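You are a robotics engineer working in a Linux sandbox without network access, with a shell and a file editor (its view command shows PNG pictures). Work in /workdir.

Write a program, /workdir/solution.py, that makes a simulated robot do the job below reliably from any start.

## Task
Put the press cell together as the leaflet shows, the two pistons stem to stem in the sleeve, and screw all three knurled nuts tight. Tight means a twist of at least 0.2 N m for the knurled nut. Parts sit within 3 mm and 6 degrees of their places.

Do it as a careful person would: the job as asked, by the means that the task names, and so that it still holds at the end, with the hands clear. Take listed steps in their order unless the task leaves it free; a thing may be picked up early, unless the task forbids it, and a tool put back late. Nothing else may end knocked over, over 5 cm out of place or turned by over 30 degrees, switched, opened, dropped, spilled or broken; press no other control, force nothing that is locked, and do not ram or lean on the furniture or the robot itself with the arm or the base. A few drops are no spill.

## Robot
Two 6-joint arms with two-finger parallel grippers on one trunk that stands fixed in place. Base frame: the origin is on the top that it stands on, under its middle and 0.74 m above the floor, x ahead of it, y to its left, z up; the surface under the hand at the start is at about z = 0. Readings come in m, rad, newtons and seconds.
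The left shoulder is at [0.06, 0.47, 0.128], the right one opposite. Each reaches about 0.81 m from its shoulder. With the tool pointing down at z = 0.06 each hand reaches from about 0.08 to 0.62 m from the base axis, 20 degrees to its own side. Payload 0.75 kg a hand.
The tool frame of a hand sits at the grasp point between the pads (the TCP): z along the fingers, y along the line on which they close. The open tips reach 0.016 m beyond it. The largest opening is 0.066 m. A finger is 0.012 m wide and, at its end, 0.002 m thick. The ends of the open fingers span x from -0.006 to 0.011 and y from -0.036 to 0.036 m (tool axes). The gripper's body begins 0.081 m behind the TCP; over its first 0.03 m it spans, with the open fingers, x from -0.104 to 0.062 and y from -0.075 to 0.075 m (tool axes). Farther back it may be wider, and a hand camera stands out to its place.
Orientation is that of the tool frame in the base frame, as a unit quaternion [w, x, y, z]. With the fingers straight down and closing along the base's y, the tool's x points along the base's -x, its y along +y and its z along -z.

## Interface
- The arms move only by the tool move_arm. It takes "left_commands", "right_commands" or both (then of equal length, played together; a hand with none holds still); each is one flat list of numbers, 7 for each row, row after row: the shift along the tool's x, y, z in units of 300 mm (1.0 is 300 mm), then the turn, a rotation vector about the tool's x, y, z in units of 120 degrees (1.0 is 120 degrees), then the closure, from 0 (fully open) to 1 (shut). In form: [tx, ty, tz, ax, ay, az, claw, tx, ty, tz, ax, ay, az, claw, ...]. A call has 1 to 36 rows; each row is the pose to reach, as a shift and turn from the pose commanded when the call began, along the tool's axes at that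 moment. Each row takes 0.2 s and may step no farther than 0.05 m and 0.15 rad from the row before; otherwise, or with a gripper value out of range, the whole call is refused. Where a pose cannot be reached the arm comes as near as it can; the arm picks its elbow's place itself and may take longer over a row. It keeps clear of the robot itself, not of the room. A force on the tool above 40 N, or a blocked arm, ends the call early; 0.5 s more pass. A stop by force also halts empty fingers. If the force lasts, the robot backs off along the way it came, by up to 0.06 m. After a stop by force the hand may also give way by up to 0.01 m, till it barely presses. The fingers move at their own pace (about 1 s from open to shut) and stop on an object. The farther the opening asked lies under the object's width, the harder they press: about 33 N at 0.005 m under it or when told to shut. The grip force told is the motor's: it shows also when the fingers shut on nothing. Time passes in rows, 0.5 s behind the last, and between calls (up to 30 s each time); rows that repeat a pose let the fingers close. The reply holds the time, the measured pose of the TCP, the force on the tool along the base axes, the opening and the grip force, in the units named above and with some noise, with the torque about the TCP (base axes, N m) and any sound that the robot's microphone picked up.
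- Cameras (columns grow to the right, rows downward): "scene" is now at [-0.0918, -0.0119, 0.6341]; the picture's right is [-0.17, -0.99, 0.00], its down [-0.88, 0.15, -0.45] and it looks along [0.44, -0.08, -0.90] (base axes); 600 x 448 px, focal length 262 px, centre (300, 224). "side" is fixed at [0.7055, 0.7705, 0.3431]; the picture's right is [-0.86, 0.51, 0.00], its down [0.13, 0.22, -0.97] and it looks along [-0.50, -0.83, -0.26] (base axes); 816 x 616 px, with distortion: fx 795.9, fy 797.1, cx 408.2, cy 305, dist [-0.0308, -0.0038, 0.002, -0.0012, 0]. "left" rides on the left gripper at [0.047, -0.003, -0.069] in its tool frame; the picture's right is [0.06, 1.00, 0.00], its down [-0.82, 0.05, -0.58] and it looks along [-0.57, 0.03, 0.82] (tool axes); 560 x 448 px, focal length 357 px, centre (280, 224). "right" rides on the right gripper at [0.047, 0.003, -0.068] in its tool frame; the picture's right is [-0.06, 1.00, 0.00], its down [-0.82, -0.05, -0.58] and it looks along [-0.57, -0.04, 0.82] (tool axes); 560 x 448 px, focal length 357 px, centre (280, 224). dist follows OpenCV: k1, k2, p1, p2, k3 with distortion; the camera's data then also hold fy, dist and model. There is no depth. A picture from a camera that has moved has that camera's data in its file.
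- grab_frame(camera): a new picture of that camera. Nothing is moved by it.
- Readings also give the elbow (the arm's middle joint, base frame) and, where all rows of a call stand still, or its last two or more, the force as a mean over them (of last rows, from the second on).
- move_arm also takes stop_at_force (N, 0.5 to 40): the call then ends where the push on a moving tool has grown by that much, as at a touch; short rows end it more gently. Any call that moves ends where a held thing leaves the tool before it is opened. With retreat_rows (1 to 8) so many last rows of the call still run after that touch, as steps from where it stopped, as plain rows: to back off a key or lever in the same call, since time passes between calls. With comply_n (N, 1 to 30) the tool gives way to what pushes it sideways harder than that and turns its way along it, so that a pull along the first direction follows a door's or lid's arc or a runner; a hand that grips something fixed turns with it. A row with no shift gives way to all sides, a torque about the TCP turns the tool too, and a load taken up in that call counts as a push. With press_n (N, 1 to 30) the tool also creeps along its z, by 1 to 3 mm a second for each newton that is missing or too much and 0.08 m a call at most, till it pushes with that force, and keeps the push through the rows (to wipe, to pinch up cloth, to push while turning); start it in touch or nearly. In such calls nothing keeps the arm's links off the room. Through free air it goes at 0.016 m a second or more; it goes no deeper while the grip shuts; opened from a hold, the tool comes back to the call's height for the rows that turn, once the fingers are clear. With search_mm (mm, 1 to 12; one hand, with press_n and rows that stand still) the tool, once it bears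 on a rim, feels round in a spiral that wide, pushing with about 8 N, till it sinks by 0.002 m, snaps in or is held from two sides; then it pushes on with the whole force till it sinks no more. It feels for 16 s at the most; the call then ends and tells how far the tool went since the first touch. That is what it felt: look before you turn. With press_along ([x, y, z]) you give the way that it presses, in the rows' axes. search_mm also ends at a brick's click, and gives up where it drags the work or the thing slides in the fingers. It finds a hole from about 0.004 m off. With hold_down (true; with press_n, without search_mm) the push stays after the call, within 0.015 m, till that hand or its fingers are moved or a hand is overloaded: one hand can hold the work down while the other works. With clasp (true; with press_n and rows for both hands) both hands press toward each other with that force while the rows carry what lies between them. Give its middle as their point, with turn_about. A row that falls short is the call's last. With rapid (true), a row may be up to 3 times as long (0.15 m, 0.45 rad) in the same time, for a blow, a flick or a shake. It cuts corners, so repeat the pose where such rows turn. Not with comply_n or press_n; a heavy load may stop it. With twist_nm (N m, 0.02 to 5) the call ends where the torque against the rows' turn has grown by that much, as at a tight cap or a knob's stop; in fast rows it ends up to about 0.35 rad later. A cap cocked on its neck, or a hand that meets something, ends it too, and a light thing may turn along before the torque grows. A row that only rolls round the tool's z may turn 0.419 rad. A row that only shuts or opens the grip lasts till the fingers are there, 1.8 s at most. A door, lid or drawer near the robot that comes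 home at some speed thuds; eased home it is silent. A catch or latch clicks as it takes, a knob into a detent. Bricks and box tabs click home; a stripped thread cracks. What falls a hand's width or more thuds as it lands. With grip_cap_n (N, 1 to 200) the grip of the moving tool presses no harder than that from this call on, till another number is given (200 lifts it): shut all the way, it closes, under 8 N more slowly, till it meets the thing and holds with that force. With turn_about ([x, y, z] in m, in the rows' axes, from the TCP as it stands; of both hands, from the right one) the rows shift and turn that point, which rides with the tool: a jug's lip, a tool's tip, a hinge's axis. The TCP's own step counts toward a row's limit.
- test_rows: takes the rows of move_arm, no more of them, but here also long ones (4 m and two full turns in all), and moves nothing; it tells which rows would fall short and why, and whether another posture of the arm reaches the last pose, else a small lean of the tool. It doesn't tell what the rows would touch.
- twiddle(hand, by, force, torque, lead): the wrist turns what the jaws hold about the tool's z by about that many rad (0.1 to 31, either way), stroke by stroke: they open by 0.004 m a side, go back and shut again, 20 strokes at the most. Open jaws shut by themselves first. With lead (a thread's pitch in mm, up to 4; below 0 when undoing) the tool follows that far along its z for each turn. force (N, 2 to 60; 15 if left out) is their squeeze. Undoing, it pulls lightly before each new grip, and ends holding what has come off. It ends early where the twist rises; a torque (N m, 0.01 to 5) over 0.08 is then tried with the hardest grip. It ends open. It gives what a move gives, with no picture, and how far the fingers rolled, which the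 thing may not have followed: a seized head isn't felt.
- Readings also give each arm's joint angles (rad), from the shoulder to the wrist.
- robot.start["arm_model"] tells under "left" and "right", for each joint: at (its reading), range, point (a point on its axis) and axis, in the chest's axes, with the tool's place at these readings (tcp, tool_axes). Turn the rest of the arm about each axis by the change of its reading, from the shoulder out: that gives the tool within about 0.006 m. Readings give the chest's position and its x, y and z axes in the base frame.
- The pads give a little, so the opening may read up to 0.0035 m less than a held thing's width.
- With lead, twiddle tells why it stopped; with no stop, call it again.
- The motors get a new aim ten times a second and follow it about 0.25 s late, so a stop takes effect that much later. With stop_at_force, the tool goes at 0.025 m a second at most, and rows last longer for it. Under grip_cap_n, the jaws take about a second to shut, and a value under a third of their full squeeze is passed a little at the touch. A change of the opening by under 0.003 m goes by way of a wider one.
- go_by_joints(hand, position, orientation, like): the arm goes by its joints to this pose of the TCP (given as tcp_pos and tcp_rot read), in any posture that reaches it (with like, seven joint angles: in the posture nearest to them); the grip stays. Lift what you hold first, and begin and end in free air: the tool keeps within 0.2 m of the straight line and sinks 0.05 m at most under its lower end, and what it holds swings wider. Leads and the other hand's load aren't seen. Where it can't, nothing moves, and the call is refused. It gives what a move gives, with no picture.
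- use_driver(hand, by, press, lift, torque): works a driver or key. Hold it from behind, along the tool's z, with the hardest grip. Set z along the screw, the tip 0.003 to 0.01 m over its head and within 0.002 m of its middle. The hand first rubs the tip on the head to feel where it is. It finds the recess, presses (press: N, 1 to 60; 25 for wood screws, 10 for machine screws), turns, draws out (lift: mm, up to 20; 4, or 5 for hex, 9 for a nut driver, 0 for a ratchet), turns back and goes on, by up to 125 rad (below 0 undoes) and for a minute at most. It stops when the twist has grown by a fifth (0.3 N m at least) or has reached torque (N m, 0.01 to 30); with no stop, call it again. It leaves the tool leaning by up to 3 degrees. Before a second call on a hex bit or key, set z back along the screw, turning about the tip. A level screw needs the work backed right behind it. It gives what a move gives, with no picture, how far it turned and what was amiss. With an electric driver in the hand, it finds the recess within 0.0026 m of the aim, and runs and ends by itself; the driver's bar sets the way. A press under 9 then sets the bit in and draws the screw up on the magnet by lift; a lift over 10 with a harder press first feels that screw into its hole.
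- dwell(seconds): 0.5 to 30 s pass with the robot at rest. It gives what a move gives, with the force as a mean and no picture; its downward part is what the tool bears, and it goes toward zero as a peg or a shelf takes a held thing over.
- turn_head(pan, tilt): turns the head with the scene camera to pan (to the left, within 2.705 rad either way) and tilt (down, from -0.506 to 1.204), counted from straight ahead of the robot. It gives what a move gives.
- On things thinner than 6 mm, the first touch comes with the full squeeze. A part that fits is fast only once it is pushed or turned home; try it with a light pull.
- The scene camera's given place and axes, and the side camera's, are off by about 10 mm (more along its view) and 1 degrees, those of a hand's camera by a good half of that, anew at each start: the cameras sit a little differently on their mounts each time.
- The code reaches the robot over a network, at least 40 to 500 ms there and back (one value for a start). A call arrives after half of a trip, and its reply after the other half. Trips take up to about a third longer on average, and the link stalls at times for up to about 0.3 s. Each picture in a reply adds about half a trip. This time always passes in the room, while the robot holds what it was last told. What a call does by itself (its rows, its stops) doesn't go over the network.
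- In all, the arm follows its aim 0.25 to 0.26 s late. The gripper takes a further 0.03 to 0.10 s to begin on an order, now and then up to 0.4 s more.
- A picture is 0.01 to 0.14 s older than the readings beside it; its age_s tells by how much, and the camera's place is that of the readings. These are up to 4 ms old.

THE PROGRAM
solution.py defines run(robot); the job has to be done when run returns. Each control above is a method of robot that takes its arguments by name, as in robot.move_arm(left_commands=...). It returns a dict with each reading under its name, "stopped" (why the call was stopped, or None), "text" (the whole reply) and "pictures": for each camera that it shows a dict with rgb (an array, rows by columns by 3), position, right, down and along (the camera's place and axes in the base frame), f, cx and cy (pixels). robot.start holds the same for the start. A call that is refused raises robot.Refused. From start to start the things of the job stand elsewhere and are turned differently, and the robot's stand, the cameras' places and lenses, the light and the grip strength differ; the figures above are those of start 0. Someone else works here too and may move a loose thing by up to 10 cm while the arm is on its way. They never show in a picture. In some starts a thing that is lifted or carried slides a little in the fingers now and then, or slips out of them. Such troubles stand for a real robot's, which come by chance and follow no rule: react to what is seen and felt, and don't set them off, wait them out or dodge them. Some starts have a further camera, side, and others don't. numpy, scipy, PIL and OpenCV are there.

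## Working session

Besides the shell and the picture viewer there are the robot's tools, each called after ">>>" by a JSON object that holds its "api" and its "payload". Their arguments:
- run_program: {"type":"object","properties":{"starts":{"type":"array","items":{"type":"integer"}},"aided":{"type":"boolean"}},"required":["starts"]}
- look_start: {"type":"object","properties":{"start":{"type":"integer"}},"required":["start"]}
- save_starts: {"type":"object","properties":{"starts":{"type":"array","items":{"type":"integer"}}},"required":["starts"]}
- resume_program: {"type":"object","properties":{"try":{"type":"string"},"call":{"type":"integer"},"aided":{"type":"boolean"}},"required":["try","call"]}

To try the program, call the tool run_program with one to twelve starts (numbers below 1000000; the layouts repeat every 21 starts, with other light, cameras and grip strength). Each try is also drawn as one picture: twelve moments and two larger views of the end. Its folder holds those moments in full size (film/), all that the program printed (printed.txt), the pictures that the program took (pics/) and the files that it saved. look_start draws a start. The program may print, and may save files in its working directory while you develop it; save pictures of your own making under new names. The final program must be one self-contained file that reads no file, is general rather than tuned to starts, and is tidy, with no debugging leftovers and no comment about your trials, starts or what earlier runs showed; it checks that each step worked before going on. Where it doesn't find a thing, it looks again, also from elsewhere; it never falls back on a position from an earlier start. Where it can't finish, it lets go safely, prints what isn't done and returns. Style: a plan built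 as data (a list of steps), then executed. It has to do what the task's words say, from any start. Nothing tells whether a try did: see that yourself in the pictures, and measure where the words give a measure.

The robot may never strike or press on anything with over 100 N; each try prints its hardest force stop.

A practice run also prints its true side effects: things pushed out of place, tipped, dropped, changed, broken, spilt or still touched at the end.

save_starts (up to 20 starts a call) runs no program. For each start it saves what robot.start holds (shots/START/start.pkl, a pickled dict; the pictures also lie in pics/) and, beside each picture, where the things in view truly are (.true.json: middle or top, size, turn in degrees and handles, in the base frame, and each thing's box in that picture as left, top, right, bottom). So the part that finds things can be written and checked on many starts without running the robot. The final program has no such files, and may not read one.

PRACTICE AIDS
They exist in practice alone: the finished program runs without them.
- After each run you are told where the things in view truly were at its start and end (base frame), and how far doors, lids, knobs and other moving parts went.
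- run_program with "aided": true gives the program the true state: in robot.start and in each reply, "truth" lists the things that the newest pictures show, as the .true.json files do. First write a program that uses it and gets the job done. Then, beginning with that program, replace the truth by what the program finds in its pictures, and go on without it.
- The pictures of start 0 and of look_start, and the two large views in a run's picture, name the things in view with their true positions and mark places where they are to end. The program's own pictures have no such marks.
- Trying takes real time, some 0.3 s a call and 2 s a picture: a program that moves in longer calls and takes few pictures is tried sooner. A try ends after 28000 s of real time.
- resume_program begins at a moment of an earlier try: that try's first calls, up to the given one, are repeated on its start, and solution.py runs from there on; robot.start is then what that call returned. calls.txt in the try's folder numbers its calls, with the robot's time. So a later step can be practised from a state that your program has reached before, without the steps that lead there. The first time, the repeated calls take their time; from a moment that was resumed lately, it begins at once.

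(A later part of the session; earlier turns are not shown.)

```bash
cd /workdir && cat src/65_grips.py src/75_routes.py src/80_handling.py
```

```text
# ---------------------------------------------------------------- ways to hold the parts

Grip = namedtuple('Grip', 'hold width cost')    # hold: the part's pose in the tool frame
Reach = namedtuple('Reach', 'cost tool q')      # a tool pose, and the arm's posture there

# Where the fingers can take a round part, in mm: the height of the end they come over, whether that
# is its upper end, how far they reach past it and the width there.
ZONES = {
    'cup': [(12, True, 7.5, 40), (0, False, 8, 40)],
    'piston': [(36, True, 15, 12), (14, True, 7.5, 30), (0, False, 11, 30), (36, True, 10.5, 12)],
    'sleeve': [(40, True, 15, 24)],
    'jacket': [(30, True, 15, 38)],
    'nut': [(18, True, 12, 25), (6, False, 10, 25)],
}
# Degrees between the fingers and the part's axis; above 0 the camera is beneath.
LEANS = (0, 10, 20, 30, 40, 50, 55, 60, 65, 85, -15, -25, -30, -35, -40, -65, -85)


def leaning(lean, reach, tip=TIP):
    """The tool pose whose finger ends reach that far under the origin, pointing down and along x."""
    slant = np.sin(lean)
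    at = [slant * max(5 * MM, reach / 2), 0, 5 * MM * abs(slant) - reach]
    return pose(turn(1, np.pi - lean), at) @ pose(p=-tip)


def grips_for(kind):
    if kind == 'plate':
        return [Grip(inv(pose(turn(2, way * np.pi / 2), [0, 31 * MM, 12 * MM]) @ leaning(lean * DEG, 9 * MM)),
                     22 * MM, abs(lean) / 20) for lean in (0, 20, -20, 40) for way in (1, -1)]
    deepest = max(reach for _, _, reach, _ in ZONES[kind])
    tip = TIP * UP if kind == 'nut' else TIP    # a nut goes on the wrist's own axis
    grips = [Grip(inv(pose(turn(1, 0 if upper else np.pi), z * MM * UP) @ leaning(lean * DEG, reach * MM, tip)),
                  width * MM, abs(lean) / 40 + (deepest - reach) / 5)
             for z, upper, reach, width in ZONES[kind] for lean in LEANS]
    if kind != 'piston':                        # lying against something, it can still be taken by its two ends
        shape = SHAPES[kind]
        flank = pose(np.roll(np.eye(3), 1, 0), [shape.radius, 0, shape.height / 2])
        grips += [Grip(inv(flank @ pose(turn(2, way)) @ leaning(0.0, 11 * MM)), shape.height, 2.0)
                  for way in (0, np.pi)]
    return grips


GRIPS = {kind: grips_for(kind) for kind in SHAPES}
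STAND_OFF = pose(p=[0, 0, -55 * MM])            # from a grasp back to where the hand looks first
GATE = 0.14                                     # a part this high is clear of the posts
SPARE = 16 * MM                                 # how much wider than a part the fingers open


def tightness(gap):
    return np.where(gap > 3 * MM, 20 * MM / np.maximum(gap, MM), np.inf)


def turnable(room, T, q, grip):
    """Whether a hand may pass through these poses and postures while it turns a nut."""
    free = comfortable(q, 0.04) & (np.abs(q[:, 5]) < 2.9) & (q[:, 2] > 0.5)
    if free.any():
        free[free] = (room.link_gap(q[free]) > 6 * MM) & (room.hand_gap(T[free], grip.width + SPARE / 2) > 2 * MM)
    return free


def sweeps(room, T, q, grip):
    """For each of a ring of tool poses round a stud, the longest stroke (rad) that passes through it."""
    breaks = ~turnable(room, T, q, grip) | ~(np.abs(q - np.roll(q, 1, 0)).max(1) < 0.5)
    arc = np.cumsum(breaks) % max(1, breaks.sum())
    return np.bincount(arc)[arc] * 2 * np.pi / len(T)


def best_reach(room, kind, at, grip, in_cell=False, near=None):
    """The best way for an arm to have a part at this pose in this grip, or None."""
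    T = at @ symmetries(kind) @ inv(grip.hold)
    T = T[(T[:, 2, 2] < -0.35) & (np.abs(T[:, 2, 1]) < (0.3 if kind == 'plate' else 0.09))]
    if not len(T):
        return None
    if in_cell:
        path = np.array([shifted(T, up * UP) for up in np.linspace(0, GATE - lowest(kind, at), 9)])
    else:
        path = np.array([T, T @ pose(p=STAND_OFF[:3, 3] / 2), T @ STAND_OFF, shifted(T, 45 * MM * UP)])
    q = np.concatenate([room.build.joints(path, branch) for branch in (1, -1)], 1)
    path = np.concatenate([path, path], 1)
    fine = (comfortable(q, 0.06) & (np.abs(q - q[0]).max(-1) < 1.0)).all(0)
    if not fine.any():
        return None
    costs = np.zeros(fine.sum())
    if kind == 'nut' and in_cell:               # long strokes of the wrist alone are best
        strokes = np.concatenate([sweeps(room, T, ring, grip) for ring in np.split(q[0], 2)])[fine]
        costs += np.where(strokes > 0.9, 100 / strokes, np.inf) + 100 * grip.cost
    q, path = q[:, fine], path[:, fine]
    links = room.link_gap(q).min(0)
    costs += (0.3 * np.abs(q[0, :, 3]) + 0.1 * np.abs(q[0, :, 5]) + 0.25 / np.abs(q[..., 4]).min(0)
              + 0.3 / (q[..., 2].min(0) - 0.2) + np.maximum(0.03 - links, 0) / 0.01)
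    if near is not None:
        costs += np.minimum(3 * np.abs(q[0] - near).max(1), 2)
    width = grip.width + (SPARE / 2 if in_cell else SPARE)
    bounds = costs + tightness(room.hand_gap(path[0], width)) + np.where(links > 8 * MM, 0, np.inf)
    best = Reach(np.inf, None, None)
    for k in np.argsort(bounds):
        if bounds[k] >= best.cost:
            break
        empty_handed = path[:, k] if in_cell else path[:-1, k]
        cost = costs[k] + tightness(min(*room.hand_gap(empty_handed, width), *room.hand_gap(path[:, k], grip.width)))
        if cost < best.cost and not room.barred(q[:, k], width):
            best = Reach(cost, path[0, k], q[0, k])
    return best if best.tool is not None else None


# ---------------------------------------------------------------- from the table to the seat

Leg = namedtuple('Leg', 'part arm grip rest')   # rest: where it is put down, or None for its seat
REGRASP_COST = 25
FAILURE_COST = 4                                # for each time that a grip much like it has failed


def alike(a, b):
    return a.width == b.width and norm(to_six(inv(a.hold) @ b.hold)[3:]) < 12 * DEG


def first_leg(bench, kind, seat, failed):
    """The first move on the best route of a part to its seat, by way of the table where it has to be
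    turned over or passed to the other arm."""
    parts = [part for part in bench.parts if part.kind == kind and not part.seated]
    parts = [part for part in parts if bench.in_cell(part.middle)] or parts
    holds = list(itertools.product(bench.arms, GRIPS[kind]))

    def costs(at, part=None):
        rooms = {arm: bench.room(arm, without=part, alone=True) for arm in bench.arms}
        reaches = [best_reach(rooms[arm], kind, at, grip, bench.in_cell(at[:3, 3])) for arm, grip in holds]
        return [reach.cost + grip.cost / 2 if reach else np.inf for reach, (_, grip) in zip(reaches, holds)]

    failures = np.array([sum(leg.arm is arm and alike(leg.grip, grip) for leg in failed) for arm, grip in holds])
    starts, rests = np.array([costs(part.pose, part) for part in parts]) + FAILURE_COST * failures**2, [None]
    stops, onward = np.array([costs(bench.base @ seat, parts[0])]), np.zeros(1)
    if (starts + stops).min() > stops.min() + REGRASP_COST:
        for spot in bench.free_spots(kind):
            bearings = [heading(sign * (spot - arm.build.root[:3, 3])) for arm in bench.arms for sign in (1, -1)]
            rests += [resting(kind, spot, tilt, bearing) for tilt in TILTS[kind][:3]
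                      for bearing in (bearings if tilt == 90 or kind == 'plate' else [0])]
        stops = np.vstack([stops, *(costs(rest) for rest in rests[1:])])
        between = (stops[:, None] + stops).min(2) + REGRASP_COST
        onward = np.r_[0, between[1:, 0]]
        for _ in range(3):
            onward = np.minimum(onward, (between + onward).min(1))
    totals = starts[:, None] + stops + onward[:, None]
    if np.isinf(totals).all():
        for part in parts:
            part.doubtful = True
        raise Trouble(f'no arm can bring a {kind} to its seat')
    part, stop, hold = np.unravel_index(totals.argmin(), totals.shape)
    log('leg', kind, parts[part].middle * 1e3, holds[hold][0].side, 'grip', hold % len(GRIPS[kind]) // len(LEANS), LEANS[hold % len(GRIPS[kind]) % len(LEANS)], 'cost %.1f %.1f %.1f' % (starts[part, hold], stops[stop, hold], onward[stop]), rests[stop] if rests[stop] is None else (rests[stop][:3, 3] * 1e3, rests[stop][:3, 2]))  # dev
    return Leg(parts[part], *holds[hold], rests[stop])


# ---------------------------------------------------------------- handling the parts

STAYS = np.array([1.2 * MM, 1.2 * MM, 0.8 * MM, 0.005, 0.005, 0.02])    # how far off a thing just seen may be
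BASE_STAYS = np.array([0.8 * MM, 0.8 * MM, 0.7 * MM, 0.003, 0.003, 0.008])
BASE_NUDGED = np.array([3 * MM, 3 * MM, 0.7 * MM, 0.003, 0.003, 0.05])
HELD_FAST = np.array([0.6 * MM, 0.4 * MM, 0.6 * MM, 0.01, 0.012, 0.01])
HELD_LOOSELY = np.array([4 * MM, 0.5 * MM, 4 * MM, 0.02, 0.12, 0.02])
PADS = pose(p=TIP - 6 * MM * UP)


def sight(bench, arm, part, near=False):
    """Measure where a part stands, from close by or from a viewpoint."""
    picture = arm.look()
    picture.solids = bench.solids(but=part)
    if near or bench.in_cell(part.middle):
        fit = picture.track(part.shape, part.pose, STAYS)
    else:
        upright = abs(part.pose[2, 2]) > 0.9 and part.kind != 'plate'
        turns = pose(turn(2, np.array([0] if upright else range(-20, 21, 4)) * DEG), part.middle)
        ways_up = [part.pose] + [part.pose @ upside_down('nut')] * (part.kind == 'nut')
        fit = max((picture.locate(part.shape, turns @ shifted(T, -part.middle), 20 * MM, ON_TABLE) for T in ways_up),
                  key=merit)
    log('sight', part.kind, '%.2f' % fit.score, fit.points, (fit.pose[:3, 3] - part.pose[:3, 3]) * 1e3, Part(part.kind, fit.pose).middle * 1e3, true_of(part.kind, part.middle))  # dev
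    if fit.score > SEEN:
        part.pose = right_way_up(picture, part.kind, fit.pose)
        if part.pose is not fit.pose:
            raise Trouble(f'the {part.kind} stands the other way up than it seemed')
    elif not near or (SEEN - fit.score) * len(picture.outline(part.shape, part.pose)[0]) > 8:
        bench.lose(part)
    if not near:
        take_stock(bench, picture)
    if part not in bench.parts:
        raise Trouble(f'the {part.kind} is not where it was seen last')


def check_grip(arm):
    if arm.width < 5 * MM:
        raise Trouble(f'the {arm.part.kind} is not in the fingers')


def check_hold(bench, arm):
    """See how the part sits in the fingers; the picture."""
    check_grip(arm)
    picture, part = arm.look(), arm.part
    picture.solids = bench.solids(but=part)
    pads, expected = arm.tool @ PADS, arm.tool @ arm.hold
    fit = picture.track(part.shape, expected, HELD_FAST, pads)
    swung = pads @ pose(turn(1, np.arange(-15, 16, 3) * DEG)) @ inv(pads) @ expected
    slid = picture.best_fit(part.shape, expected, HELD_LOOSELY, pads,
                            picture.search(part.shape, swung, 10 * MM, pads[:3, [0, 2]].T, count=6))
    log('hold', part.kind, '%.2f' % fit.score, fit.points, six(inv(pads) @ fit.pose @ inv(expected) @ pads), 'loose %.2f' % slid.score, six(inv(pads) @ slid.pose @ inv(expected) @ pads), 'w %.1f' % (arm.width * 1e3))  # dev
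    if slid.score > fit.score + 0.07:
        fit = slid
    if fit.score > SEEN:
        arm.hold = inv(arm.tool) @ fit.pose
    part.pose = arm.tool @ arm.hold
    log('    at', part.middle * 1e3, 'tilt %.1f' % (np.arccos(part.pose[2, 2]) / DEG), true_of(part.kind, part.middle))  # dev
    return picture


def check_base(bench, picture):
    """Measure the base once more, so that it and the hand are known in the same picture."""
    picture.solids = [(part.shape, part.pose) for part in bench.parts if not part.seated]
    cell, base = bench.cell(), levelled(bench.base)
    fit = picture.best_fit(cell, base, BASE_STAYS, starts=[bench.base])
    log('    base %.2f' % fit.score, fit.points, six(pose(p=-bench.base[:3, 3]) @ fit.pose @ inv(bench.base) @ pose(p=bench.base[:3, 3])), fit.pose[:3, 3] * 1e3, true_of('press cell base', bench.base[:3, 3]))  # dev
    heights = picture.outline(cell, base)[0][:, 2]
    for good, degrees, reach in ((0.7, 8, 8 * MM), (SEEN + 0.05, 36, 35 * MM)):
        if fit.score < good and (heights < 20 * MM).any():      # the studs alone do not tell where it has gone
            turns = pose(turn(2, np.arange(-degrees, degrees + 1, 2) * DEG))
            moved = picture.locate(cell, base @ turns, reach, BASE_NUDGED)
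            if merit(moved) > merit(fit) + 12 and moved.score > fit.score + 0.04:
                log('    base moved %.2f' % moved.score, moved.points, six(inv(base) @ moved.pose))  # dev
                fit = moved
    if fit.score > SEEN:
        bench.move_base(fit.pose)
    elif fit.score < SEEN - 0.12 and len(heights) > 150:
        raise Trouble('the base is not where it was seen last')


def pick(bench, arm, part, grip):
    """Take a part from the table, or from where it sits amiss in the cell, and lift it."""
    in_cell = bench.in_cell(part.middle)
    opening = min(OPEN, grip.width + (SPARE / 2 if in_cell else SPARE))

    def grasp(near=None):
        reach = best_reach(bench.room(arm, without=part), part.kind, part.pose, grip, in_cell, near)
        if reach is None:
            raise Trouble(f'the {part.kind} cannot be gripped as planned')
        return reach

    def before(tool):
        return shifted(tool, (GATE - lowest(part.kind, part.pose)) * UP) if in_cell else tool @ STAND_OFF

    bench.take_turn(arm)
    reach = grasp()
    if not in_cell and bench.go_and_see(arm, part.middle, reach.q):
        sight(bench, arm, part)
        reach = grasp(reach.q)
    bench.travel(arm, arm.build.joints_near(before(reach.tool), reach.q), opening)
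    was = part.middle
    if not in_cell:
        sight(bench, arm, part, near=True)
    tool = shifted(reach.tool, part.middle - was)
    arm.glide(before(tool), tool)
    arm.settle(tool, within=(0.6 * MM, 0.6 * MM))
    log('at grasp', (point(arm.tool, TIP) - point(tool, TIP)) * 1e3)  # dev
    sight(bench, arm, part, near=True)
    held = inv(arm.tool) @ part.pose
    arm.fingers(0.0)
    if abs(arm.width - grip.width + 1.5 * MM) > 3.5 * MM:
        arm.fingers(opening)
        arm.glide(before(tool))
        part.doubtful = not in_cell
        raise Trouble(f'the fingers did not close on the {part.kind} as expected')
    arm.part, arm.hold, arm.grip = part, centred(part.kind, held, grip), grip
    if not part.threaded:
        arm.glide(shifted(arm.tool, (arm.free_height - tool[2, 3] if in_cell else 45 * MM) * UP), stride=20 * MM)
        check_hold(bench, arm)


def centred(kind, held, grip):
    """The pose in the tool frame that a part takes when the fingers close on it."""
    if kind == 'plate' or abs(grip.hold[1, 2]) > 0.9:           # held by flat faces
        moves = to_six(inv(PADS) @ held @ symmetries(kind) @ inv(grip.hold) @ PADS)
        move = moves[np.argmin(norm(moves[:, 3:], axis=1))]
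        return PADS @ from_six(move * [1, 0, 1, 0, 1, 0]) @ inv(PADS) @ grip.hold
    axis = held[:3, 2] * [1, 0, 1]
    return pose(swing(held[:3, 2], axis / norm(axis)) @ held[:3, :3], held[:3, 3] * [1, 0, 1])


def bring(bench, arm, at, height, in_cell=False):
    """Carry the part to that height over a pose; the pose, turned as the hand will have it."""
    reach = best_reach(bench.room(arm), arm.part.kind, at, arm.grip._replace(hold=arm.hold), in_cell, arm.q)
    if reach is None:
        raise Trouble(f'the {arm.part.kind} cannot be placed as it sits in the fingers')
    bench.travel(arm, arm.build.joints_near(shifted(reach.tool, height * UP), reach.q))
    return reach.tool @ arm.hold


def let_go(arm, spare):
    part, arm.part = arm.part, None
    part.pose = arm.tool @ arm.hold
    arm.ease()
    arm.fingers(min(OPEN, arm.grip.width + spare))


def put_down(bench, arm, rest):
    part, rest = arm.part, bring(bench, arm, rest, 45 * MM)
    check_hold(bench, arm)
    arm.glide(shifted(rest, 3 * MM * UP) @ inv(arm.hold))
    arm.settle(shifted(rest, -0.5 * MM * UP) @ inv(arm.hold), within=(3 * MM, 0.5 * MM), tries=2)
    log('put at', six(inv(rest) @ arm.tool @ arm.hold))  # dev
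    let_go(arm, SPARE)
    part.pose = shifted(rest, (part.pose[:3, 3] - rest[:3, 3]) * [1, 1, 0])
    arm.look(); log('left at', part.middle * 1e3, true_of(part.kind, part.middle))  # dev
    arm.glide(arm.tool @ STAND_OFF, stride=15 * MM)
    arm.look(); log('left at', part.middle * 1e3, true_of(part.kind, part.middle))  # dev


class Seating:
    """A held part on its way down into its seat."""

    def __init__(self, bench, arm, step):
        self.bench, self.arm, self.part = bench, arm, arm.part
        self.seat, self.entry, self.gate = step.seat, step.entry, GATE - lowest(step.kind, step.seat)

    @property
    def nose(self):
        """The middle of the end that goes in first, in the part's frame."""
        return point(inv(self.seat), [*self.seat[:2, 3], lowest(self.part.kind, self.seat)])

    def arrive(self):
        base = self.bench.base
        self.seat = inv(base) @ bring(self.bench, self.arm, base @ self.seat, self.gate, in_cell=True)
        self.measure()

    def measure(self):
        check_base(self.bench, check_hold(self.bench, self.arm))

    def above(self, height, spin=0.0):
        """The tool pose that has the part at this height over its seat, turned clockwise by spin."""
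        return shifted(self.bench.base @ self.seat @ pose(turn(2, -spin)), height * UP) @ inv(self.arm.hold)

    def approach(self):
        self.arm.glide(self.above(self.gate), self.above(self.entry + 4 * MM))

    @property
    def offset(self):
        return point(self.arm.tool @ self.arm.hold, self.nose) - point(self.bench.base @ self.seat, self.nose)

    def line_up(self):
        self.measure()
        self.arm.settle(self.above(self.entry + 2 * MM), point(self.arm.hold, self.nose), tries=4)
        log('settled', self.offset * 1e3)  # dev

    def lower(self, height, stride=3 * MM):
        self.arm.glide(self.above(height), stride=stride)
        log('pushed', '%.0f' % (height * 1e3), self.offset * 1e3, PX.last[f'{self.arm.side}_wrist_force'])  # dev
        return self.offset[2]

    def wiggle(self, height):
        """Push down while going round in a small circle."""
        self.arm.glide(*[shifted(self.above(height), r * MM * flat(k * np.pi / 4))
                         for k, r in enumerate([0.6] * 8 + [1.2] * 8 + [0])])
        log('wiggled', '%.0f' % (height * 1e3), self.offset * 1e3)  # dev
        return self.offset[2]

    def enter(self, depth):
        """Line the part up and push it that deep into its counterpart; whether it goes in."""
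        self.line_up()
        enough = max(self.entry - 0.55 * depth, self.entry / 2)
        return self.lower(self.entry - depth, 2 * MM) < enough or self.wiggle(self.entry - depth) < enough


def insert(bench, arm, step):
    """Lower the held part into its seat, and let go once it has entered."""
    seating = Seating(bench, arm, step)
    seating.arrive()
    seating.approach()
    for _ in range(3):
        if seating.enter(8 * MM):
            break
        arm.glide(seating.above(step.entry + 4 * MM))
    else:
        raise Trouble(f'the {step.kind} does not enter its seat')
    if step.entry > 8 * MM:
        seating.lower(-2 * MM)
    let_go(arm, SPARE / 2)
    arm.rise()


def check_seated(bench, arm, part, step):
    """Look from the side, and if in doubt from elsewhere too, whether a part sits in its seat."""
    amiss = Fit(None)
    for eye, slants in itertools.product(sorted(bench.arms, key=lambda a: a is not arm), ((50, 68), (25, 48))):
        bench.take_turn(eye)
        if not bench.go_and_see(eye, part.middle, slants=np.array(slants) * DEG):
            continue
        picture = eye.look()
        check_base(bench, picture)
        picture.solids = bench.solids(but=part)
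        seat = bench.base @ step.seat
        middle = pose(p=Part(part.kind, seat).middle)
        home = picture.track(part.shape, seat, np.array([0.4 * MM] * 3 + [0.008] * 3), middle)
        free = picture.track(part.shape, seat, np.array([3 * MM] * 3 + [0.1, 0.1, 0.01]), middle)
        off = to_six(inv(middle) @ free.pose @ inv(seat) @ middle)
        log('seated?', part.kind, '%.2f' % home.score, home.points, 'free %.2f' % free.score, six(from_six(off)), true_of(part.kind, part.middle), true_of('press cell base', part.middle))  # dev
        close = off[2] < 1.5 * MM and norm(off[:3]) < 3 * MM and norm(off[3:]) < 3.5 * DEG
        if home.score > max(SEEN, free.score - 0.04) or (free.score > SEEN and close):
            part.pose = right_way_up(picture, part.kind, seat)
            part.seated = part.pose is seat
            if not part.seated:
                raise Trouble(f'the {part.kind} sits the wrong way up')
            return
        amiss = max(amiss, free, key=SCORE)
    if amiss.score > SEEN:
        part.pose = amiss.pose
        raise Trouble(f'the {part.kind} sits askew or too high')
    bench.lose(part)
    raise Trouble(f'the {part.kind} is not to be seen in its seat')
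```

```bash
cd /workdir && cat src/00_head.py src/21_parts.py src/90_plan.py; cat mk.sh final.sh nb.sh dt.sh res.sh; ls runs | tail -40
```

```text
"""Assemble the press cell as the leaflet shows and screw its three nuts tight."""
import functools
import itertools
import operator
from collections import Counter, namedtuple

import cv2
import numpy as np
from scipy.optimize import least_squares
from scipy.spatial.transform import Rotation

MM = 0.001
DEG = np.pi / 180
UP = np.array([0.0, 0.0, 1.0])
DICE = np.random.default_rng(0)
norm = np.linalg.norm


class Trouble(Exception):
    """A step did not work; the message tells what was seen or felt."""


# ---------------------------------------------------------------- poses

def turn(axis, angle):
    """Rotation matrices about axis 0, 1 or 2, for one angle or an array of them."""
    c, s = np.cos(angle), np.sin(angle)
    i, j = (axis + 1) % 3, (axis + 2) % 3
    R = np.zeros(np.shape(angle) + (3, 3))
    R[..., axis, axis] = 1
    R[..., i, i], R[..., i, j], R[..., j, i], R[..., j, j] = c, -s, s, c
    return R


def pose(R=np.eye(3), p=(0.0, 0.0, 0.0)):
    T = np.zeros(np.broadcast_shapes(np.shape(R)[:-2], np.shape(p)[:-1]) + (4, 4))
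    T[..., :3, :3], T[..., :3, 3], T[..., 3, 3] = R, p, 1
    return T


def inv(T):
    R = np.swapaxes(T[..., :3, :3], -1, -2)
    return pose(R, -(R @ T[..., :3, 3:])[..., 0])


def shifted(T, by):
    return pose(p=by) @ T


def apply(T, points):
    return points @ np.swapaxes(T[..., :3, :3], -1, -2) + T[..., None, :3, 3]


def point(T, p):
    return T[..., :3, :3] @ np.asarray(p, float) + T[..., :3, 3]


def rotvec(R):
    return Rotation.from_matrix(R).as_rotvec()


def rotmat(v):
    return Rotation.from_rotvec(v).as_matrix()


def to_six(T):
    return np.concatenate([T[..., :3, 3], rotvec(T[..., :3, :3])], -1)


def from_six(x):
    return pose(rotmat(x[..., 3:]), x[..., :3])


def rigid(T):
    """A pose freed of rounding errors."""
    return from_six(to_six(T))


def wrap(angle, period=2 * np.pi):
    return (angle + period / 2) % period - period / 2


def heading(v):
    return np.arctan2(v[1], v[0])


def flat(angle):
    return np.array([np.cos(angle), np.sin(angle), 0.0])


def levelled(T):
    """A pose set down flat on the table."""
    return pose(turn(2, heading(T[:3, 0])), T[:3, 3] * [1, 1, 0])


def swing(a, b):
    """The smallest rotation that takes direction a to direction b."""
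    axis = np.cross(a, b)
    return rotmat(axis / (norm(axis) + 1e-12) * np.arctan2(norm(axis), np.dot(a, b)))



def turned(*profile):
    return Shape([(0, 0, profile)])


def tube(bore, r, top):
    return turned((bore + 1.25, 0), (r - 0.5, 0), (r, 0.6), (r, top - 0.6), (r - 0.5, top), (bore + 1.25, top),
                  (bore, top - 1.4), (bore, 1.4), (bore + 1.25, 0))


POSTS = np.array([44 * flat((90 + 120 * k) * DEG)[:2] for k in range(3)])       # mm
POST = [(3.85, 14), (3.85, 94.3), (7.55, 94.3), (7.55, 102.3), (3.85, 102.3), (3.85, 123.4), (3.1, 124.3),
        (0, 124.3)]
PLATE_THIRD = [(50, -10.6), (54.6, -6), (54.6, 6), (50, 10.6)] + [
    21 * flat(a * DEG)[:2] for a in np.linspace(30.3, 89.7, 6)]
BASE = Shape([(0, 0, [(0, 3), (54.9, 3), (54.9, 13), (54, 14), (0, 14)])] + [(x, y, POST) for x, y in POSTS])
RING = turned((23, 14), (23, 17), (20.3, 17), (20.3, 14))      # on the base, round the lower cup's seat
SHAPES = {
    'cup': turned((0, 0), (19.1, 0), (20, 0.9), (20, 11.35), (19.5, 12), (16.35, 12), (15.3, 10.85),
                  (15.3, 8.3), (0, 8.3)),
    'piston': turned((0, 0), (14.1, 0), (15, 1), (15, 13), (14.1, 14), (6, 14), (6, 35), (5.1, 36), (0, 36)),
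    'sleeve': tube(6.2, 12, 40),
    'jacket': tube(12.3, 19, 30),
    'nut': turned((0, 0), (8, 0), (8, 6.2), (12.8, 6.2), (12.8, 18), (4.4, 18), (0, 7)),
    'plate': Plate([turn(2, heading(post))[:2, :2] @ corner for post in POSTS for corner in PLATE_THIRD],
                   12, POSTS, 6),
}
FINGER_EDGES = Lines(*[
    (np.array(edge) * MM + TIP + (0, OPEN / 2, 0)) * (1, side, 1) for side in (-1, 1)
    for edge in ([(5.3, 2.31, -1.5), (12.13, 17.74, -36)], [(-5.46, 0.15, -1.5), (-23.07, 5.05, -50)],
                 [(-3.6, 0, 0), (3.7, 0, 0)])])
# The tilts (degrees) at which a part can rest on the table; piston and nut can also lean on their thin end.
TILTS = {'cup': (0, 180, 90), 'piston': (0, 180, 90, 112.2), 'sleeve': (0, 90), 'jacket': (0, 90),
         'nut': (0, 180, 90, 52.3), 'plate': (0,)}


def lowest(kind, at):
    return apply(at, SHAPES[kind].cloud)[:, 2].min()


def resting(kind, spot, tilt, bearing=0.0):
    """The pose of a part that rests on the table with its middle over a spot."""
    T = pose(turn(2, bearing) @ turn(1, tilt * DEG), [*spot[:2], 0]) @ pose(p=-SHAPES[kind].height / 2 * UP)
    return shifted(T, -lowest(kind, T) * UP)


def upside_down(kind):
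    return pose(turn(1, np.pi), SHAPES[kind].height * UP)


def symmetries(kind):
    """Moves that bring a part onto itself."""
    spins = pose(turn(2, np.arange(0, 360, 120 if kind == 'plate' else 6) * DEG))
    return np.vstack([spins, spins @ upside_down(kind)]) if kind in ('sleeve', 'jacket') else spins


def drums_round(shape, at):
    """Upright drums (x, y, radius, foot, top) that contain a shape."""
    if not isinstance(shape, Plate) and abs(at[2, 2]) > 0.995:
        return [(*point(at, (x, y, z0))[:2], r, *sorted(point(at, (x, y, z))[2] for z in (z0 - MM, z1 + MM)))
                for x, y, r, z0, r1, z1 in shape.walls if r == r1 and z1 > z0]
    cloud, middle = apply(at, shape.cloud), point(at, shape.height / 2 * UP)[:2]
    return [(*middle, norm(cloud[:, :2] - middle, axis=1).max(), cloud[:, 2].min(), cloud[:, 2].max())]


class Part:
    def __init__(self, kind, at):
        self.kind, self.pose = kind, at
        self.shape = SHAPES[kind]
        self.seated = False
        self.doubtful = False                   # it did not behave as it was seen, and has to be made out anew
        self.threaded = False                   # a nut that has taken its thread cannot be lifted
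        self.twist = 0.0                        # N m with which a nut has been pulled up

    @property
    def middle(self):
        return point(self.pose, self.shape.height / 2 * UP)


# ---------------------------------------------------------------- the plan

# seat: the part's pose on the base; entry: how far above that it meets its counterpart
Step = namedtuple('Step', 'name kind seat entry action')
TRIES = 12
SEARCHES = 4                                    # how many of the tries may end without a part found to take


def at_height(z, xy=(0, 0)):
    return pose(p=np.array([*xy, z]) * MM)


PLAN = [
    Step('lower cup, open side up, in the ring', 'cup', at_height(14), 3 * MM, insert),
    Step('lower piston, stem up, in the cup', 'piston', at_height(22), 4 * MM, insert),
    Step('sleeve over the stem', 'sleeve', at_height(36), 22 * MM, insert),
    Step('jacket over the sleeve', 'jacket', at_height(36), 40 * MM, insert),
    Step('upper piston, stem down, in the sleeve', 'piston', at_height(58) @ upside_down('piston'), 18 * MM, insert),
    Step('upper cup, open side down, on the piston', 'cup', at_height(90) @ upside_down('cup'), 4 * MM, insert),
    Step('top plate over the three posts', 'plate', at_height(102.3), 22 * MM, insert),
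] + [Step(f'nut {k + 1} screwed tight', 'nut', at_height(114.3, post), 10 * MM, screw)
     for k, post in enumerate(POSTS)]


def carry_out(bench, step, failed):
    """Bring a part to its seat, by way of the table where need be, and check that it sits there.
    A move that goes wrong is left on the list of failed ones."""
    survey(bench)
    for _ in range(5):
        leg = first_leg(bench, step.kind, step.seat, failed)
        failed.append(leg)
        pick(bench, leg.arm, leg.part, leg.grip)
        if leg.rest is None:
            step.action(bench, leg.arm, step)
            return check_seated(bench, leg.arm, leg.part, step)
        put_down(bench, leg.arm, leg.rest)
        failed.pop()
    raise Trouble(f'the {step.kind} does not come to hand the right way round')


def set_aside(bench, arm):
    """Stand the held part on a free place of the table."""
    kind, grip = arm.part.kind, arm.grip._replace(hold=arm.hold)
    spots = sorted(bench.free_spots(kind), key=lambda spot: norm(spot - bench.base[:3, 3]))
    for tilt, spot in itertools.product(TILTS[kind][:3], spots):
        for bearing in np.arange(0, 360, 45) * DEG if tilt == 90 or kind == 'plate' else [0]:
            rest = resting(kind, spot, tilt, bearing)
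            if best_reach(bench.room(arm), kind, rest, grip):
                return put_down(bench, arm, rest)
    raise Trouble(f'there is no place to put the {kind} down')


def stand_back(bench):
    """Free and empty both hands, and park them."""
    for arm in bench.arms:
        if arm.part and arm.part.threaded:
            let_go(arm, SPARE / 2)
        elif arm.part and arm.width < 5 * MM:
            bench.lose(arm.part)
        arm.rise()
        if arm.part:
            arm.part.doubtful = True
            set_aside(bench, arm)
    bench.park(*bench.arms)
    bench.parts = [part for part in bench.parts if not part.doubtful]


def attempt(action, *args):
    """Whether an action goes through; if not, what happened is printed."""
    try:
        action(*args)
    except Trouble as trouble:
        print(f'  {trouble}')
        log('TROUBLE', trouble, [f.name for f in traceback.extract_tb(trouble.__traceback__)][1:])  # dev
        return False
    return True


def recover(bench):
    return any(attempt(stand_back, bench) for _ in range(3))


def achieve(bench, step):
    """Try a step until it has worked; whether it has."""
    failed = []
    for tries in range(1, TRIES + 1):
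        if attempt(carry_out, bench, step, failed):
            return True
        if not recover(bench) or tries - len(failed) == SEARCHES:
            break
        if bench.calibrated:
            attempt(follow_base, bench)
    return False


def run(robot):
    bench = Bench(robot)
    attempt(bench.clear_the_view)
    for number, step in enumerate(PLAN):
        print(step.name)
        if not achieve(bench, step):
            print('Not done: ' + '; '.join(left.name for left in PLAN[number:]))
            break
    recover(bench)
    for part in bench.parts:
        if part.threaded and part.twist < TIGHT:
            print(f'Not done: a nut is not tight, the fingers brought up only {part.twist:.2f} N m')
#!/bin/bash
cd /workdir; cat src/[0-9]*.py dev/tail.py "$@" > solution.py; python3 -m py_compile solution.py
#!/bin/bash
cd /workdir; cat src/[0-9]*.py | grep -v '# dev$' > solution.py; python3 -m py_compile solution.py
#!/bin/bash
for d in runs/$1_start*; do echo "== $d"; W=${W:-135} ./dt.sh $(basename $d) 'INJECT|astray|TROUBLE|found|GAVE' | awk '/INJECT|TROUBLE/{on=1} on' | grep -v "TROUBLE x" | sed "s/\['.*//; s/ [a-z]*-\?[01]:0\.[0-9]*\/[0-9]*//g" | uniq -f2 | head -${H:-14}; done
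#!/bin/bash
# dt.sh run [grep pattern]
sed -E 's/array\(//g; s/\]\),/]/g; s/ +/ /g; s/\[ /[/g; s/ \]/]/g; s/\. / /g; s/\.\]/]/g' /workdir/runs/$1/dev.txt | grep -E "${2:-.}" | cut -c1-${W:-200}
#!/bin/bash
# res.sh run call [upto]
cd /workdir; (cat dev/e20.py; echo "UPTO = ${3:-10}"; echo "def run(robot): harness(robot, lambda b: (recover(b) if ${4:-0} else 0, rest(b)), ('$1', $2))") > dev/e22.py; ./mk.sh dev/e22.py
035_start75
035_start78
035_start79
035_start80
035_start81
036_start100
036_start101
037_start101
038_start78
039_start66
040_start68
041_start81
042_start82
042_start83
043_start84
043_start85
043_start86
043_start87
043_start88
043_start89
043_start90
043_start91
043_start92
043_start93
043_start94
043_start95
044_start88
045_start87
046_start102
046_start103
046_start104
046_start105
046_start106
046_start107
046_start121
046_start122
046_start96
046_start97
046_start98
046_start99
```

```bash
cd /workdir && cat dev/off.py && cat dev/astr.py && cat dev/n101.py && cat dev/p75.py && cat dev/ed.py && ls dev
```

```text
from rv import *
import types,mod
mod.log=lambda *a:print(*a); mod.true_of=lambda *a:''; mod.six=six=lambda T:to_six(T)*np.r_[[1e3]*3,[1/DEG]*3]
np.set_printoptions(precision=2)
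_t=open('/workdir/dev/tail.py').read(); exec(_t[_t.index('def restore'):_t.index('def from_truth')])
def bench_at(r,n):
    b=Bench.__new__(Bench); b.arms=[]; b.table=None; b.head_error=pose(); b.leaflet_margin=.01
    for s in SIDE: a=Arm.__new__(Arm); a.side=s; a.told=Build(s); a.calibration=Calibration(s,pose()); b.arms.append(a)
    restore(b,r.S[n]); return b
from off import *
import re,sys,time
def rounds(name):
    r=Run(name); L=open(r.dir+'/dev.txt').read().split('\n')
    for i,l in enumerate(L):
        m=re.match(r'\[(\d+) \d+s\] ROUND \[(.*)\]',l)
        if m:
            n=int(m[1]); place=np.array(m[2].split(),float)*MM; ns=[]
            for k in sorted((k for k in r.F if k<=n),reverse=True)[:6]:
                if 'look_round' not in r.L[k]['by']: break
                ns.append(k)
            yield r,n,place,ns[::-1],L[i+1]
def prep(r,n,place,ns):
    b=bench_at(r,ns[0]); ps=[r.pic(k) for k in ns]
    for p in ps: p.discount(Group([(s,inv(pose(p=place))@at) for s,at in b.solids()+[(RING,b.base)]]),pose(p=place))
    return b,ps
if __name__=='__main__':
  ims=[]
  for name in sys.argv[1:]:
    for r,n,place,ns,line in list(rounds(name))[:int(os.environ.get('N',1))]:
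        b,ps=prep(r,n,place,ns); print(name,line[:170])
        for kind in missing(b):
            t=time.time(); f=find_astray(ps,kind,place,b.solids()); print('   ',kind,'%.2f'%f.score,f.points,Part(kind,f.pose).middle*1e3,f.pose[:3,2],'%.0fs'%(time.time()-t))
            ims+=[overlay(p,[(SHAPES[kind],f.pose,(0,0,255))],sc=1.25,around=place,half=120,gamma=.8) for p in ps]
  cv2.imwrite('/workdir/v/a.png',grid(ims,6))
from off import *
r=Run('037_start101'); S=r.S[max(r.S)]
def pic(k,width=OPEN):
    f=glob.glob(f'/workdir/runs/036_start101/pics/{k}_*.png')[0]; h=f.split('_')[-1][:-4]; p=Picture(data(f)); a=S['arms'][h=='right']
    T=p.camera@inv(a['told']); qs=[Build(h).joints(T,b) for b in (1,-1)]; q=min(qs,key=lambda q:abs(q[3]))
    T=Build(h,a['root'],a['zeros']).tool(q); p.camera=T@a['mount']; p.tool=T
    for fi in np.split(both_fingers(FINGER,width),2): p.cover(apply(T,fi))
    return p
if __name__=='__main__':
  ims=[]
  for k in (556,583,599,601,616,618,633,635,650,665,668,673,680,682,707):
    p=pic(k); w=cv2.GaussianBlur(p.warmth*(p.covered==0),(0,0),8); w[:80]=0; w[260:]=0; w[:,:180]=0; w[:,380:]=0
    sp=p.ground(np.array(cv2.minMaxLoc(w)[3]),.01); part=identify(p,sp,True)
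    print(k,identify.note, part and (part.middle*1e3, part.pose[:3,2]))
    a=overlay(p,[(part.shape,part.pose,(0,0,255))] if part else [],sc=3,around=sp,half=45,gamma=.7); cv2.putText(a,str(k),(4,16),0,.6,(0,255,255)); ims.append(a)
  cv2.imwrite('/workdir/v/a.png',grid(ims,5))
from off import *
r=Run('035_start75'); b=bench_at(r,max(r.S))
for p in b.parts: print(p.kind,p.seated,p.middle*1e3,p.pose[:3,2])
print('base',b.base[:3,3]*1e3,[point(b.base,(*x*MM,0))[:2]*1e3 for x in POSTS], 'leaflet',b.leaflet[:3,3],b.leaflet[:3,1])
part=[p for p in b.parts if p.kind=='piston' and not p.seated][0]
for arm in b.arms:
    room=b.room(arm,without=part,alone=True)
    for k,g in enumerate(GRIPS['piston']):
        T=part.pose@symmetries('piston')@inv(g.hold); T=T[(T[:,2,2]<-.35)&(abs(T[:,2,1])<.09)]
        for t in T:
            path=np.array([t,t@pose(p=STAND_OFF[:3,3]/2),t@STAND_OFF,shifted(t,45*MM*UP)])
            g1=room.hand_gap(path,g.width+SPARE)*1e3; g2=room.hand_gap(path,g.width)*1e3
            if g1[0]<0: continue
            qs=[room.build.joints(path,br) for br in (1,-1)]
            print(arm.side,k//len(LEANS),LEANS[k%len(LEANS)],g1,g2,[(comfortable(q,.06)*1,room.link_gap(q)*1e3) for q in qs][0],joint_room(qs[1]), best_reach(room,'piston',part.pose,g) is not None)
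import glob
def path(p): return glob.glob(f'/workdir/src/{p}*.py')[0]
def sub(p,a,b,n=1):
    p=path(p); s=open(p).read(); assert a in s,(p,a); open(p,'w').write(s.replace(a,b,n))
def between(p,a,b,new):
    p=path(p); s=open(p).read(); i=s.index(a); j=s.index(b,i) if b else len(s); open(p,'w').write(s[:i]+new+s[j:])
def add(p,new): open(path(p),'a').write(new)
acc.py
astr.py
bot1.py
cal.pkl
cal2.pkl
cal3.pkl
calviews.pkl
cups.py
cups2.py
cups3.py
cups4.py
cups5.py
dv.py
e1.py
e10.py
e11.py
e12.py
e13.py
e14.py
e15.py
e16.py
e2.py
e20.py
e21.py
e22.py
e23.py
e24.py
e25.py
e26.py
e3.py
e4.py
e5.py
e6.py
e7.py
e8.py
e9.py
ed.py
flipnut.py
idall.py
lay.py
lib0.py
lost.py
mod.py
mont.py
n101.py
n55.py
n64.py
n75.py
off.py
p1.py
p75.py
p87.py
plan_all.py
plot.py
probe2.pkl
rv.py
sd.py
t1.py
t10.py
t11.py
t12.py
t13.py
t14.py
t15.py
t16.py
t17.py
t18.py
t19.py
t2.py
t20.py
t21.py
t22.py
t23.py
t24.py
t25.py
t26.py
t27.py
t28.py
t29.py
t3.py
t30.py
t31.py
t32.py
t33.py
t34.py
t35.py
t36.py
t37.py
t38.py
t39.py
t4.py
t40.py
t41.py
t42.py
t43.py
t44.py
t45.py
t46.py
t47.py
t48.py
t49.py
t5.py
t50.py
t51.py
t6.py
t7.py
t8.py
t9.py
tail.py
vis0.py
zoom.py
```

```bash
cd /workdir && W=220 ./dt.sh 046_start122 'INJECT|astray|TROUBLE|found|GAVE|leg' | head -70
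```

```text
[48 116s] found sleeve [156 290.6 19.9] tilt 0 sle1:0.56/29 nut1:0.81/22 nut1:0.61/13 nut1:0.59/13 nut1:0.59/13 ([-23., -252., 20] 0, 79.0)
[50 121s] found piston [169.4 156.7 18] tilt 0 pis1:0.79/71 ([176., 158., 18] 0, -151.0)
[52 124s] found plate [323.5 154.5 5.7] tilt 0 pla1:0.80/219 ([328., 148., 6] 0, 168.0)
[55 132s] found nut [372.3 -68.6 9.1] tilt 0 nut1:0.84/28 ([380., -64., 9] 0, -16.0)
[57 134s] found cup [294.2 -117 6.2] tilt 180 cup-1:0.78/59 cup1:0.51/49 ([302., -113., 6] 180, 108.0)
[57 134s] found nut [185.6 -76.9 8.9] tilt 0 nut1:0.78/27 ([193., -74., 9] 0, -165.0)
[59 138s] found jacket [250.2 -192.1 15] tilt 0 jac1:0.76/99 ([259., -189., 15] 0, -129.0)
[61 141s] found cup [133.9 -359.5 6.1] tilt 0 cup1:0.72/119 cup-1:0.66/49 ([145., -357., 6] 0, 114.0)
[61 141s] found piston [111.3 -266.7 17.8] tilt 0 pis1:0.68/56 ([121., -265., 18] 0, -59.0)
[126 341s] astray nut 0.27 185 [59.3 -211.4 98.4] tilt 45 ([193., -74., 9] 0, -165.0)
[141 405s] astray nut 0.54 199 [-107.9 -250.8 26.3] tilt 137 ([193., -74., 9] 0, -165.0)
[158 475s] astray nut 0.75 130 [155.9 280.2 9.1] tilt 3 ([160., 282., 9] 0, 179.0)
[163 508s] leg cup [133.9 -359.5 6.1] right grip 0 55 cost 6.1 4.1 0.0 None
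[167 521s] TROUBLE the cup is not where it was seen last ['carry_out', 'pick', 'sight']
[196 606s] found cup [389 560.1 20.8] tilt 90 cup0:0.51/24 ([302., -113., 6] 180, 108.0)
[196 606s] leg cup [389 560.1 20.8] left grip 0 55 cost 3.0 4.4 0.0 None
[198 614s] TROUBLE the cup is not where it was seen last ['carry_out', 'pick', 'sight']
[205 629s] found sleeve [-32.7 -251.9 19.9] tilt 0 sle1:0.71/34 ([-23., -252., 20] 0, 79.0)
[227 695s] found cup [389.5 559.5 20.5] tilt 90 cup0:0.51/27 ([302., -113., 6] 180, 108.0)
[227 695s] leg cup [389.5 559.5 20.5] left grip 0 55 cost 7.0 4.4 0.0 None
[229 704s] TROUBLE the cup is not where it was seen last ['carry_out', 'pick', 'sight']
[242 739s] found cup [405.3 541.5 19.9] tilt 90 cup0:0.63/48 cup0:0.60/41 cup0:0.59/34 cup0:0.54/25 cup0:0.54/25 ([302., -113., 6] 180, 108.0)
[242 739s] leg cup [405.3 541.5 19.9] left grip 0 55 cost 19.2 4.4 0.0 None
[244 746s] TROUBLE the cup is not where it was seen last ['carry_out', 'pick', 'sight']
[257 777s] found cup [385.1 544 19.6] tilt 90 cup0:0.54/36 cup-0:0.51/28 cup-0:0.55/26 cup-0:0.54/26 cup-0:0.53/26 ([302., -113., 6] 180, 108.0)
[257 777s] leg cup [385.1 544 19.6] left grip 1 -30 cost 2.9 2.9 32.3 ([257.7, 5.5, 20] [0.4, -0.9, 0]))
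[259 790s] TROUBLE the cup is not where it was seen last ['carry_out', 'pick', 'sight']
[269 811s] found cup [438.5 551.2 19.7] tilt 90 cup-0:0.50/27 cup-0:0.51/24 ([302., -113., 6] 180, 108.0)
[269 811s] leg cup [438.5 551.2 19.7] left grip 1 50 cost 3.0 3.1 32.3 ([241.6, 245.8, 20] [-0.3, -1 , 0]))
[271 826s] TROUBLE the cup is not where it was seen last ['carry_out', 'pick', 'sight']
[286 869s] found cup [403.6 544.6 19.5] tilt 90 cup-0:0.51/32 cup-0:0.58/31 cup-0:0.56/29 cup-0:0.54/27 cup-0:0.50/26 ([302., -113., 6] 180, 108.0)
[286 869s] leg cup [403.6 544.6 19.5] left grip 2 10 cost 3.1 3.3 32.2 ([236.3, 244.7, 20] [0.6, -0.8, 0]))
[288 880s] TROUBLE the cup is not where it was seen last ['carry_out', 'pick', 'sight']
[303 916s] found cup [444.5 540.7 19.9] tilt 90 cup-0:0.64/50 jac-0:0.55/44 cup-0:0.60/42 jac-0:0.53/39 cup-0:0.59/39 ([302., -113., 6] 180, 108.0)
[303 916s] leg cup [444.5 540.7 19.9] left grip 0 -30 cost 3.0 3.0 32.6 ([238.4, 234.2, 20] [0.3, 1 , 0]))
[305 931s] TROUBLE the cup is not where it was seen last ['carry_out', 'pick', 'sight']
[318 967s] found cup [419 549.7 18.6] tilt 90 cup-0:0.51/20 ([302., -113., 6] 180, 108.0)
[318 967s] leg cup [419 549.7 18.6] left grip 1 -65 cost 3.3 3.2 32.3 ([277.5, 5.4, 20] [0.4, -0.9, 0]))
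[320 982s] TROUBLE the cup is not where it was seen last ['carry_out', 'pick', 'sight']
[335 1022s] found cup [389.5 546 20.4] tilt 90 cup0:0.52/26 ([302., -113., 6] 180, 108.0)
[335 1022s] leg cup [389.5 546 20.4] left grip 1 65 cost 3.1 3.3 32.3 ([241.6, 245.8, 20] [-0.3, -1 , 0]))
[337 1038s] TROUBLE the cup is not where it was seen last ['carry_out', 'pick', 'sight']
[402 1257s] astray cup 0.46 61 [48.3 -157 -1.9] tilt 139 ([302., -113., 6] 180, 108.0)
[417 1324s] astray cup 0.72 663 [150.2 -410.4 6.1] tilt 0 ([162., -408., 6] 0, 108.0)
[417 1324s] leg cup [294.2 -117 6.2] right grip 1 -30 cost 3.4 2.9 32.6 ([277.4, -5.4, 20] [0.4, 0.9, 0]))
[439 1386s] leg cup [279.6 -1.8 20] right grip 1 -85 cost 3.2 3.2 31.8 ([196 , -304.5, 20] [0.7, 0.8, 0]))
[462 1423s] leg cup [200.3 -299.6 20] right grip 0 60 cost 6.8 4.0 0.0 None
[480 1457s] INJECT cup h 39
[480 1457s] TROUBLE x ['carry_out', 'insert', 'arrive']
[548 1668s] astray cup 0.73 410 [92.3 -143 23.2] tilt 9 ([101., -141., 23] 10, -118.0)
[548 1668s] leg cup [92.3 -143 23.2] right grip 0 60 cost 20.1 4.0 0.0 None
[572 1737s] leg piston [111.3 -266.7 17.8] right grip 3 -15 cost 2.9 5.0 0.0 None
[593 1779s] leg sleeve [-32.7 -251.9 19.9] right grip 0 -15 cost 2.2 2.9 0.0 None
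[614 1819s] leg jacket [250.2 -192.1 15] right grip 0 -15 cost 2.3 3.0 0.0 None
[639 1862s] leg piston [169.4 156.7 18] left grip 0 -35 cost 2.5 3.4 31.2 ([270.1, -135.1, 15] [0.5, 0.8, 0]))
[659 1902s] leg piston [279.8 -119.1 15] right grip 2 -30 cost 3.2 3.0 0.0 None
[688 1956s] TROUBLE no arm can bring a cup to its seat ['carry_out', 'first_leg']
[718 2050s] found cup [513.5 540.3 20.6] tilt 90 cup0:0.65/55 cup-0:0.62/45 cup-0:0.60/43 cup0:0.61/41 cup0:0.56/34 ([96., -139., 20] 0, -132.0)
[718 2050s] leg cup [513.5 540.3 20.6] left grip 1 -35 cost 3.1 3.6 0.0 None
[720 2058s] TROUBLE the cup is not where it was seen last ['carry_out', 'pick', 'sight']
[787 2263s] astray cup 0.28 577 [54.9 -148.8 137.4] tilt 168 ([96., -139., 20] 0, -132.0)
[806 2355s] astray cup 0.72 700 [150.2 -410.7 5.6] tilt 0 ([162., -408., 6] 0, 108.0)
[806 2355s] TROUBLE no arm can bring a cup to its seat ['carry_out', 'first_leg']
[807 2392s] GAVE UP
```

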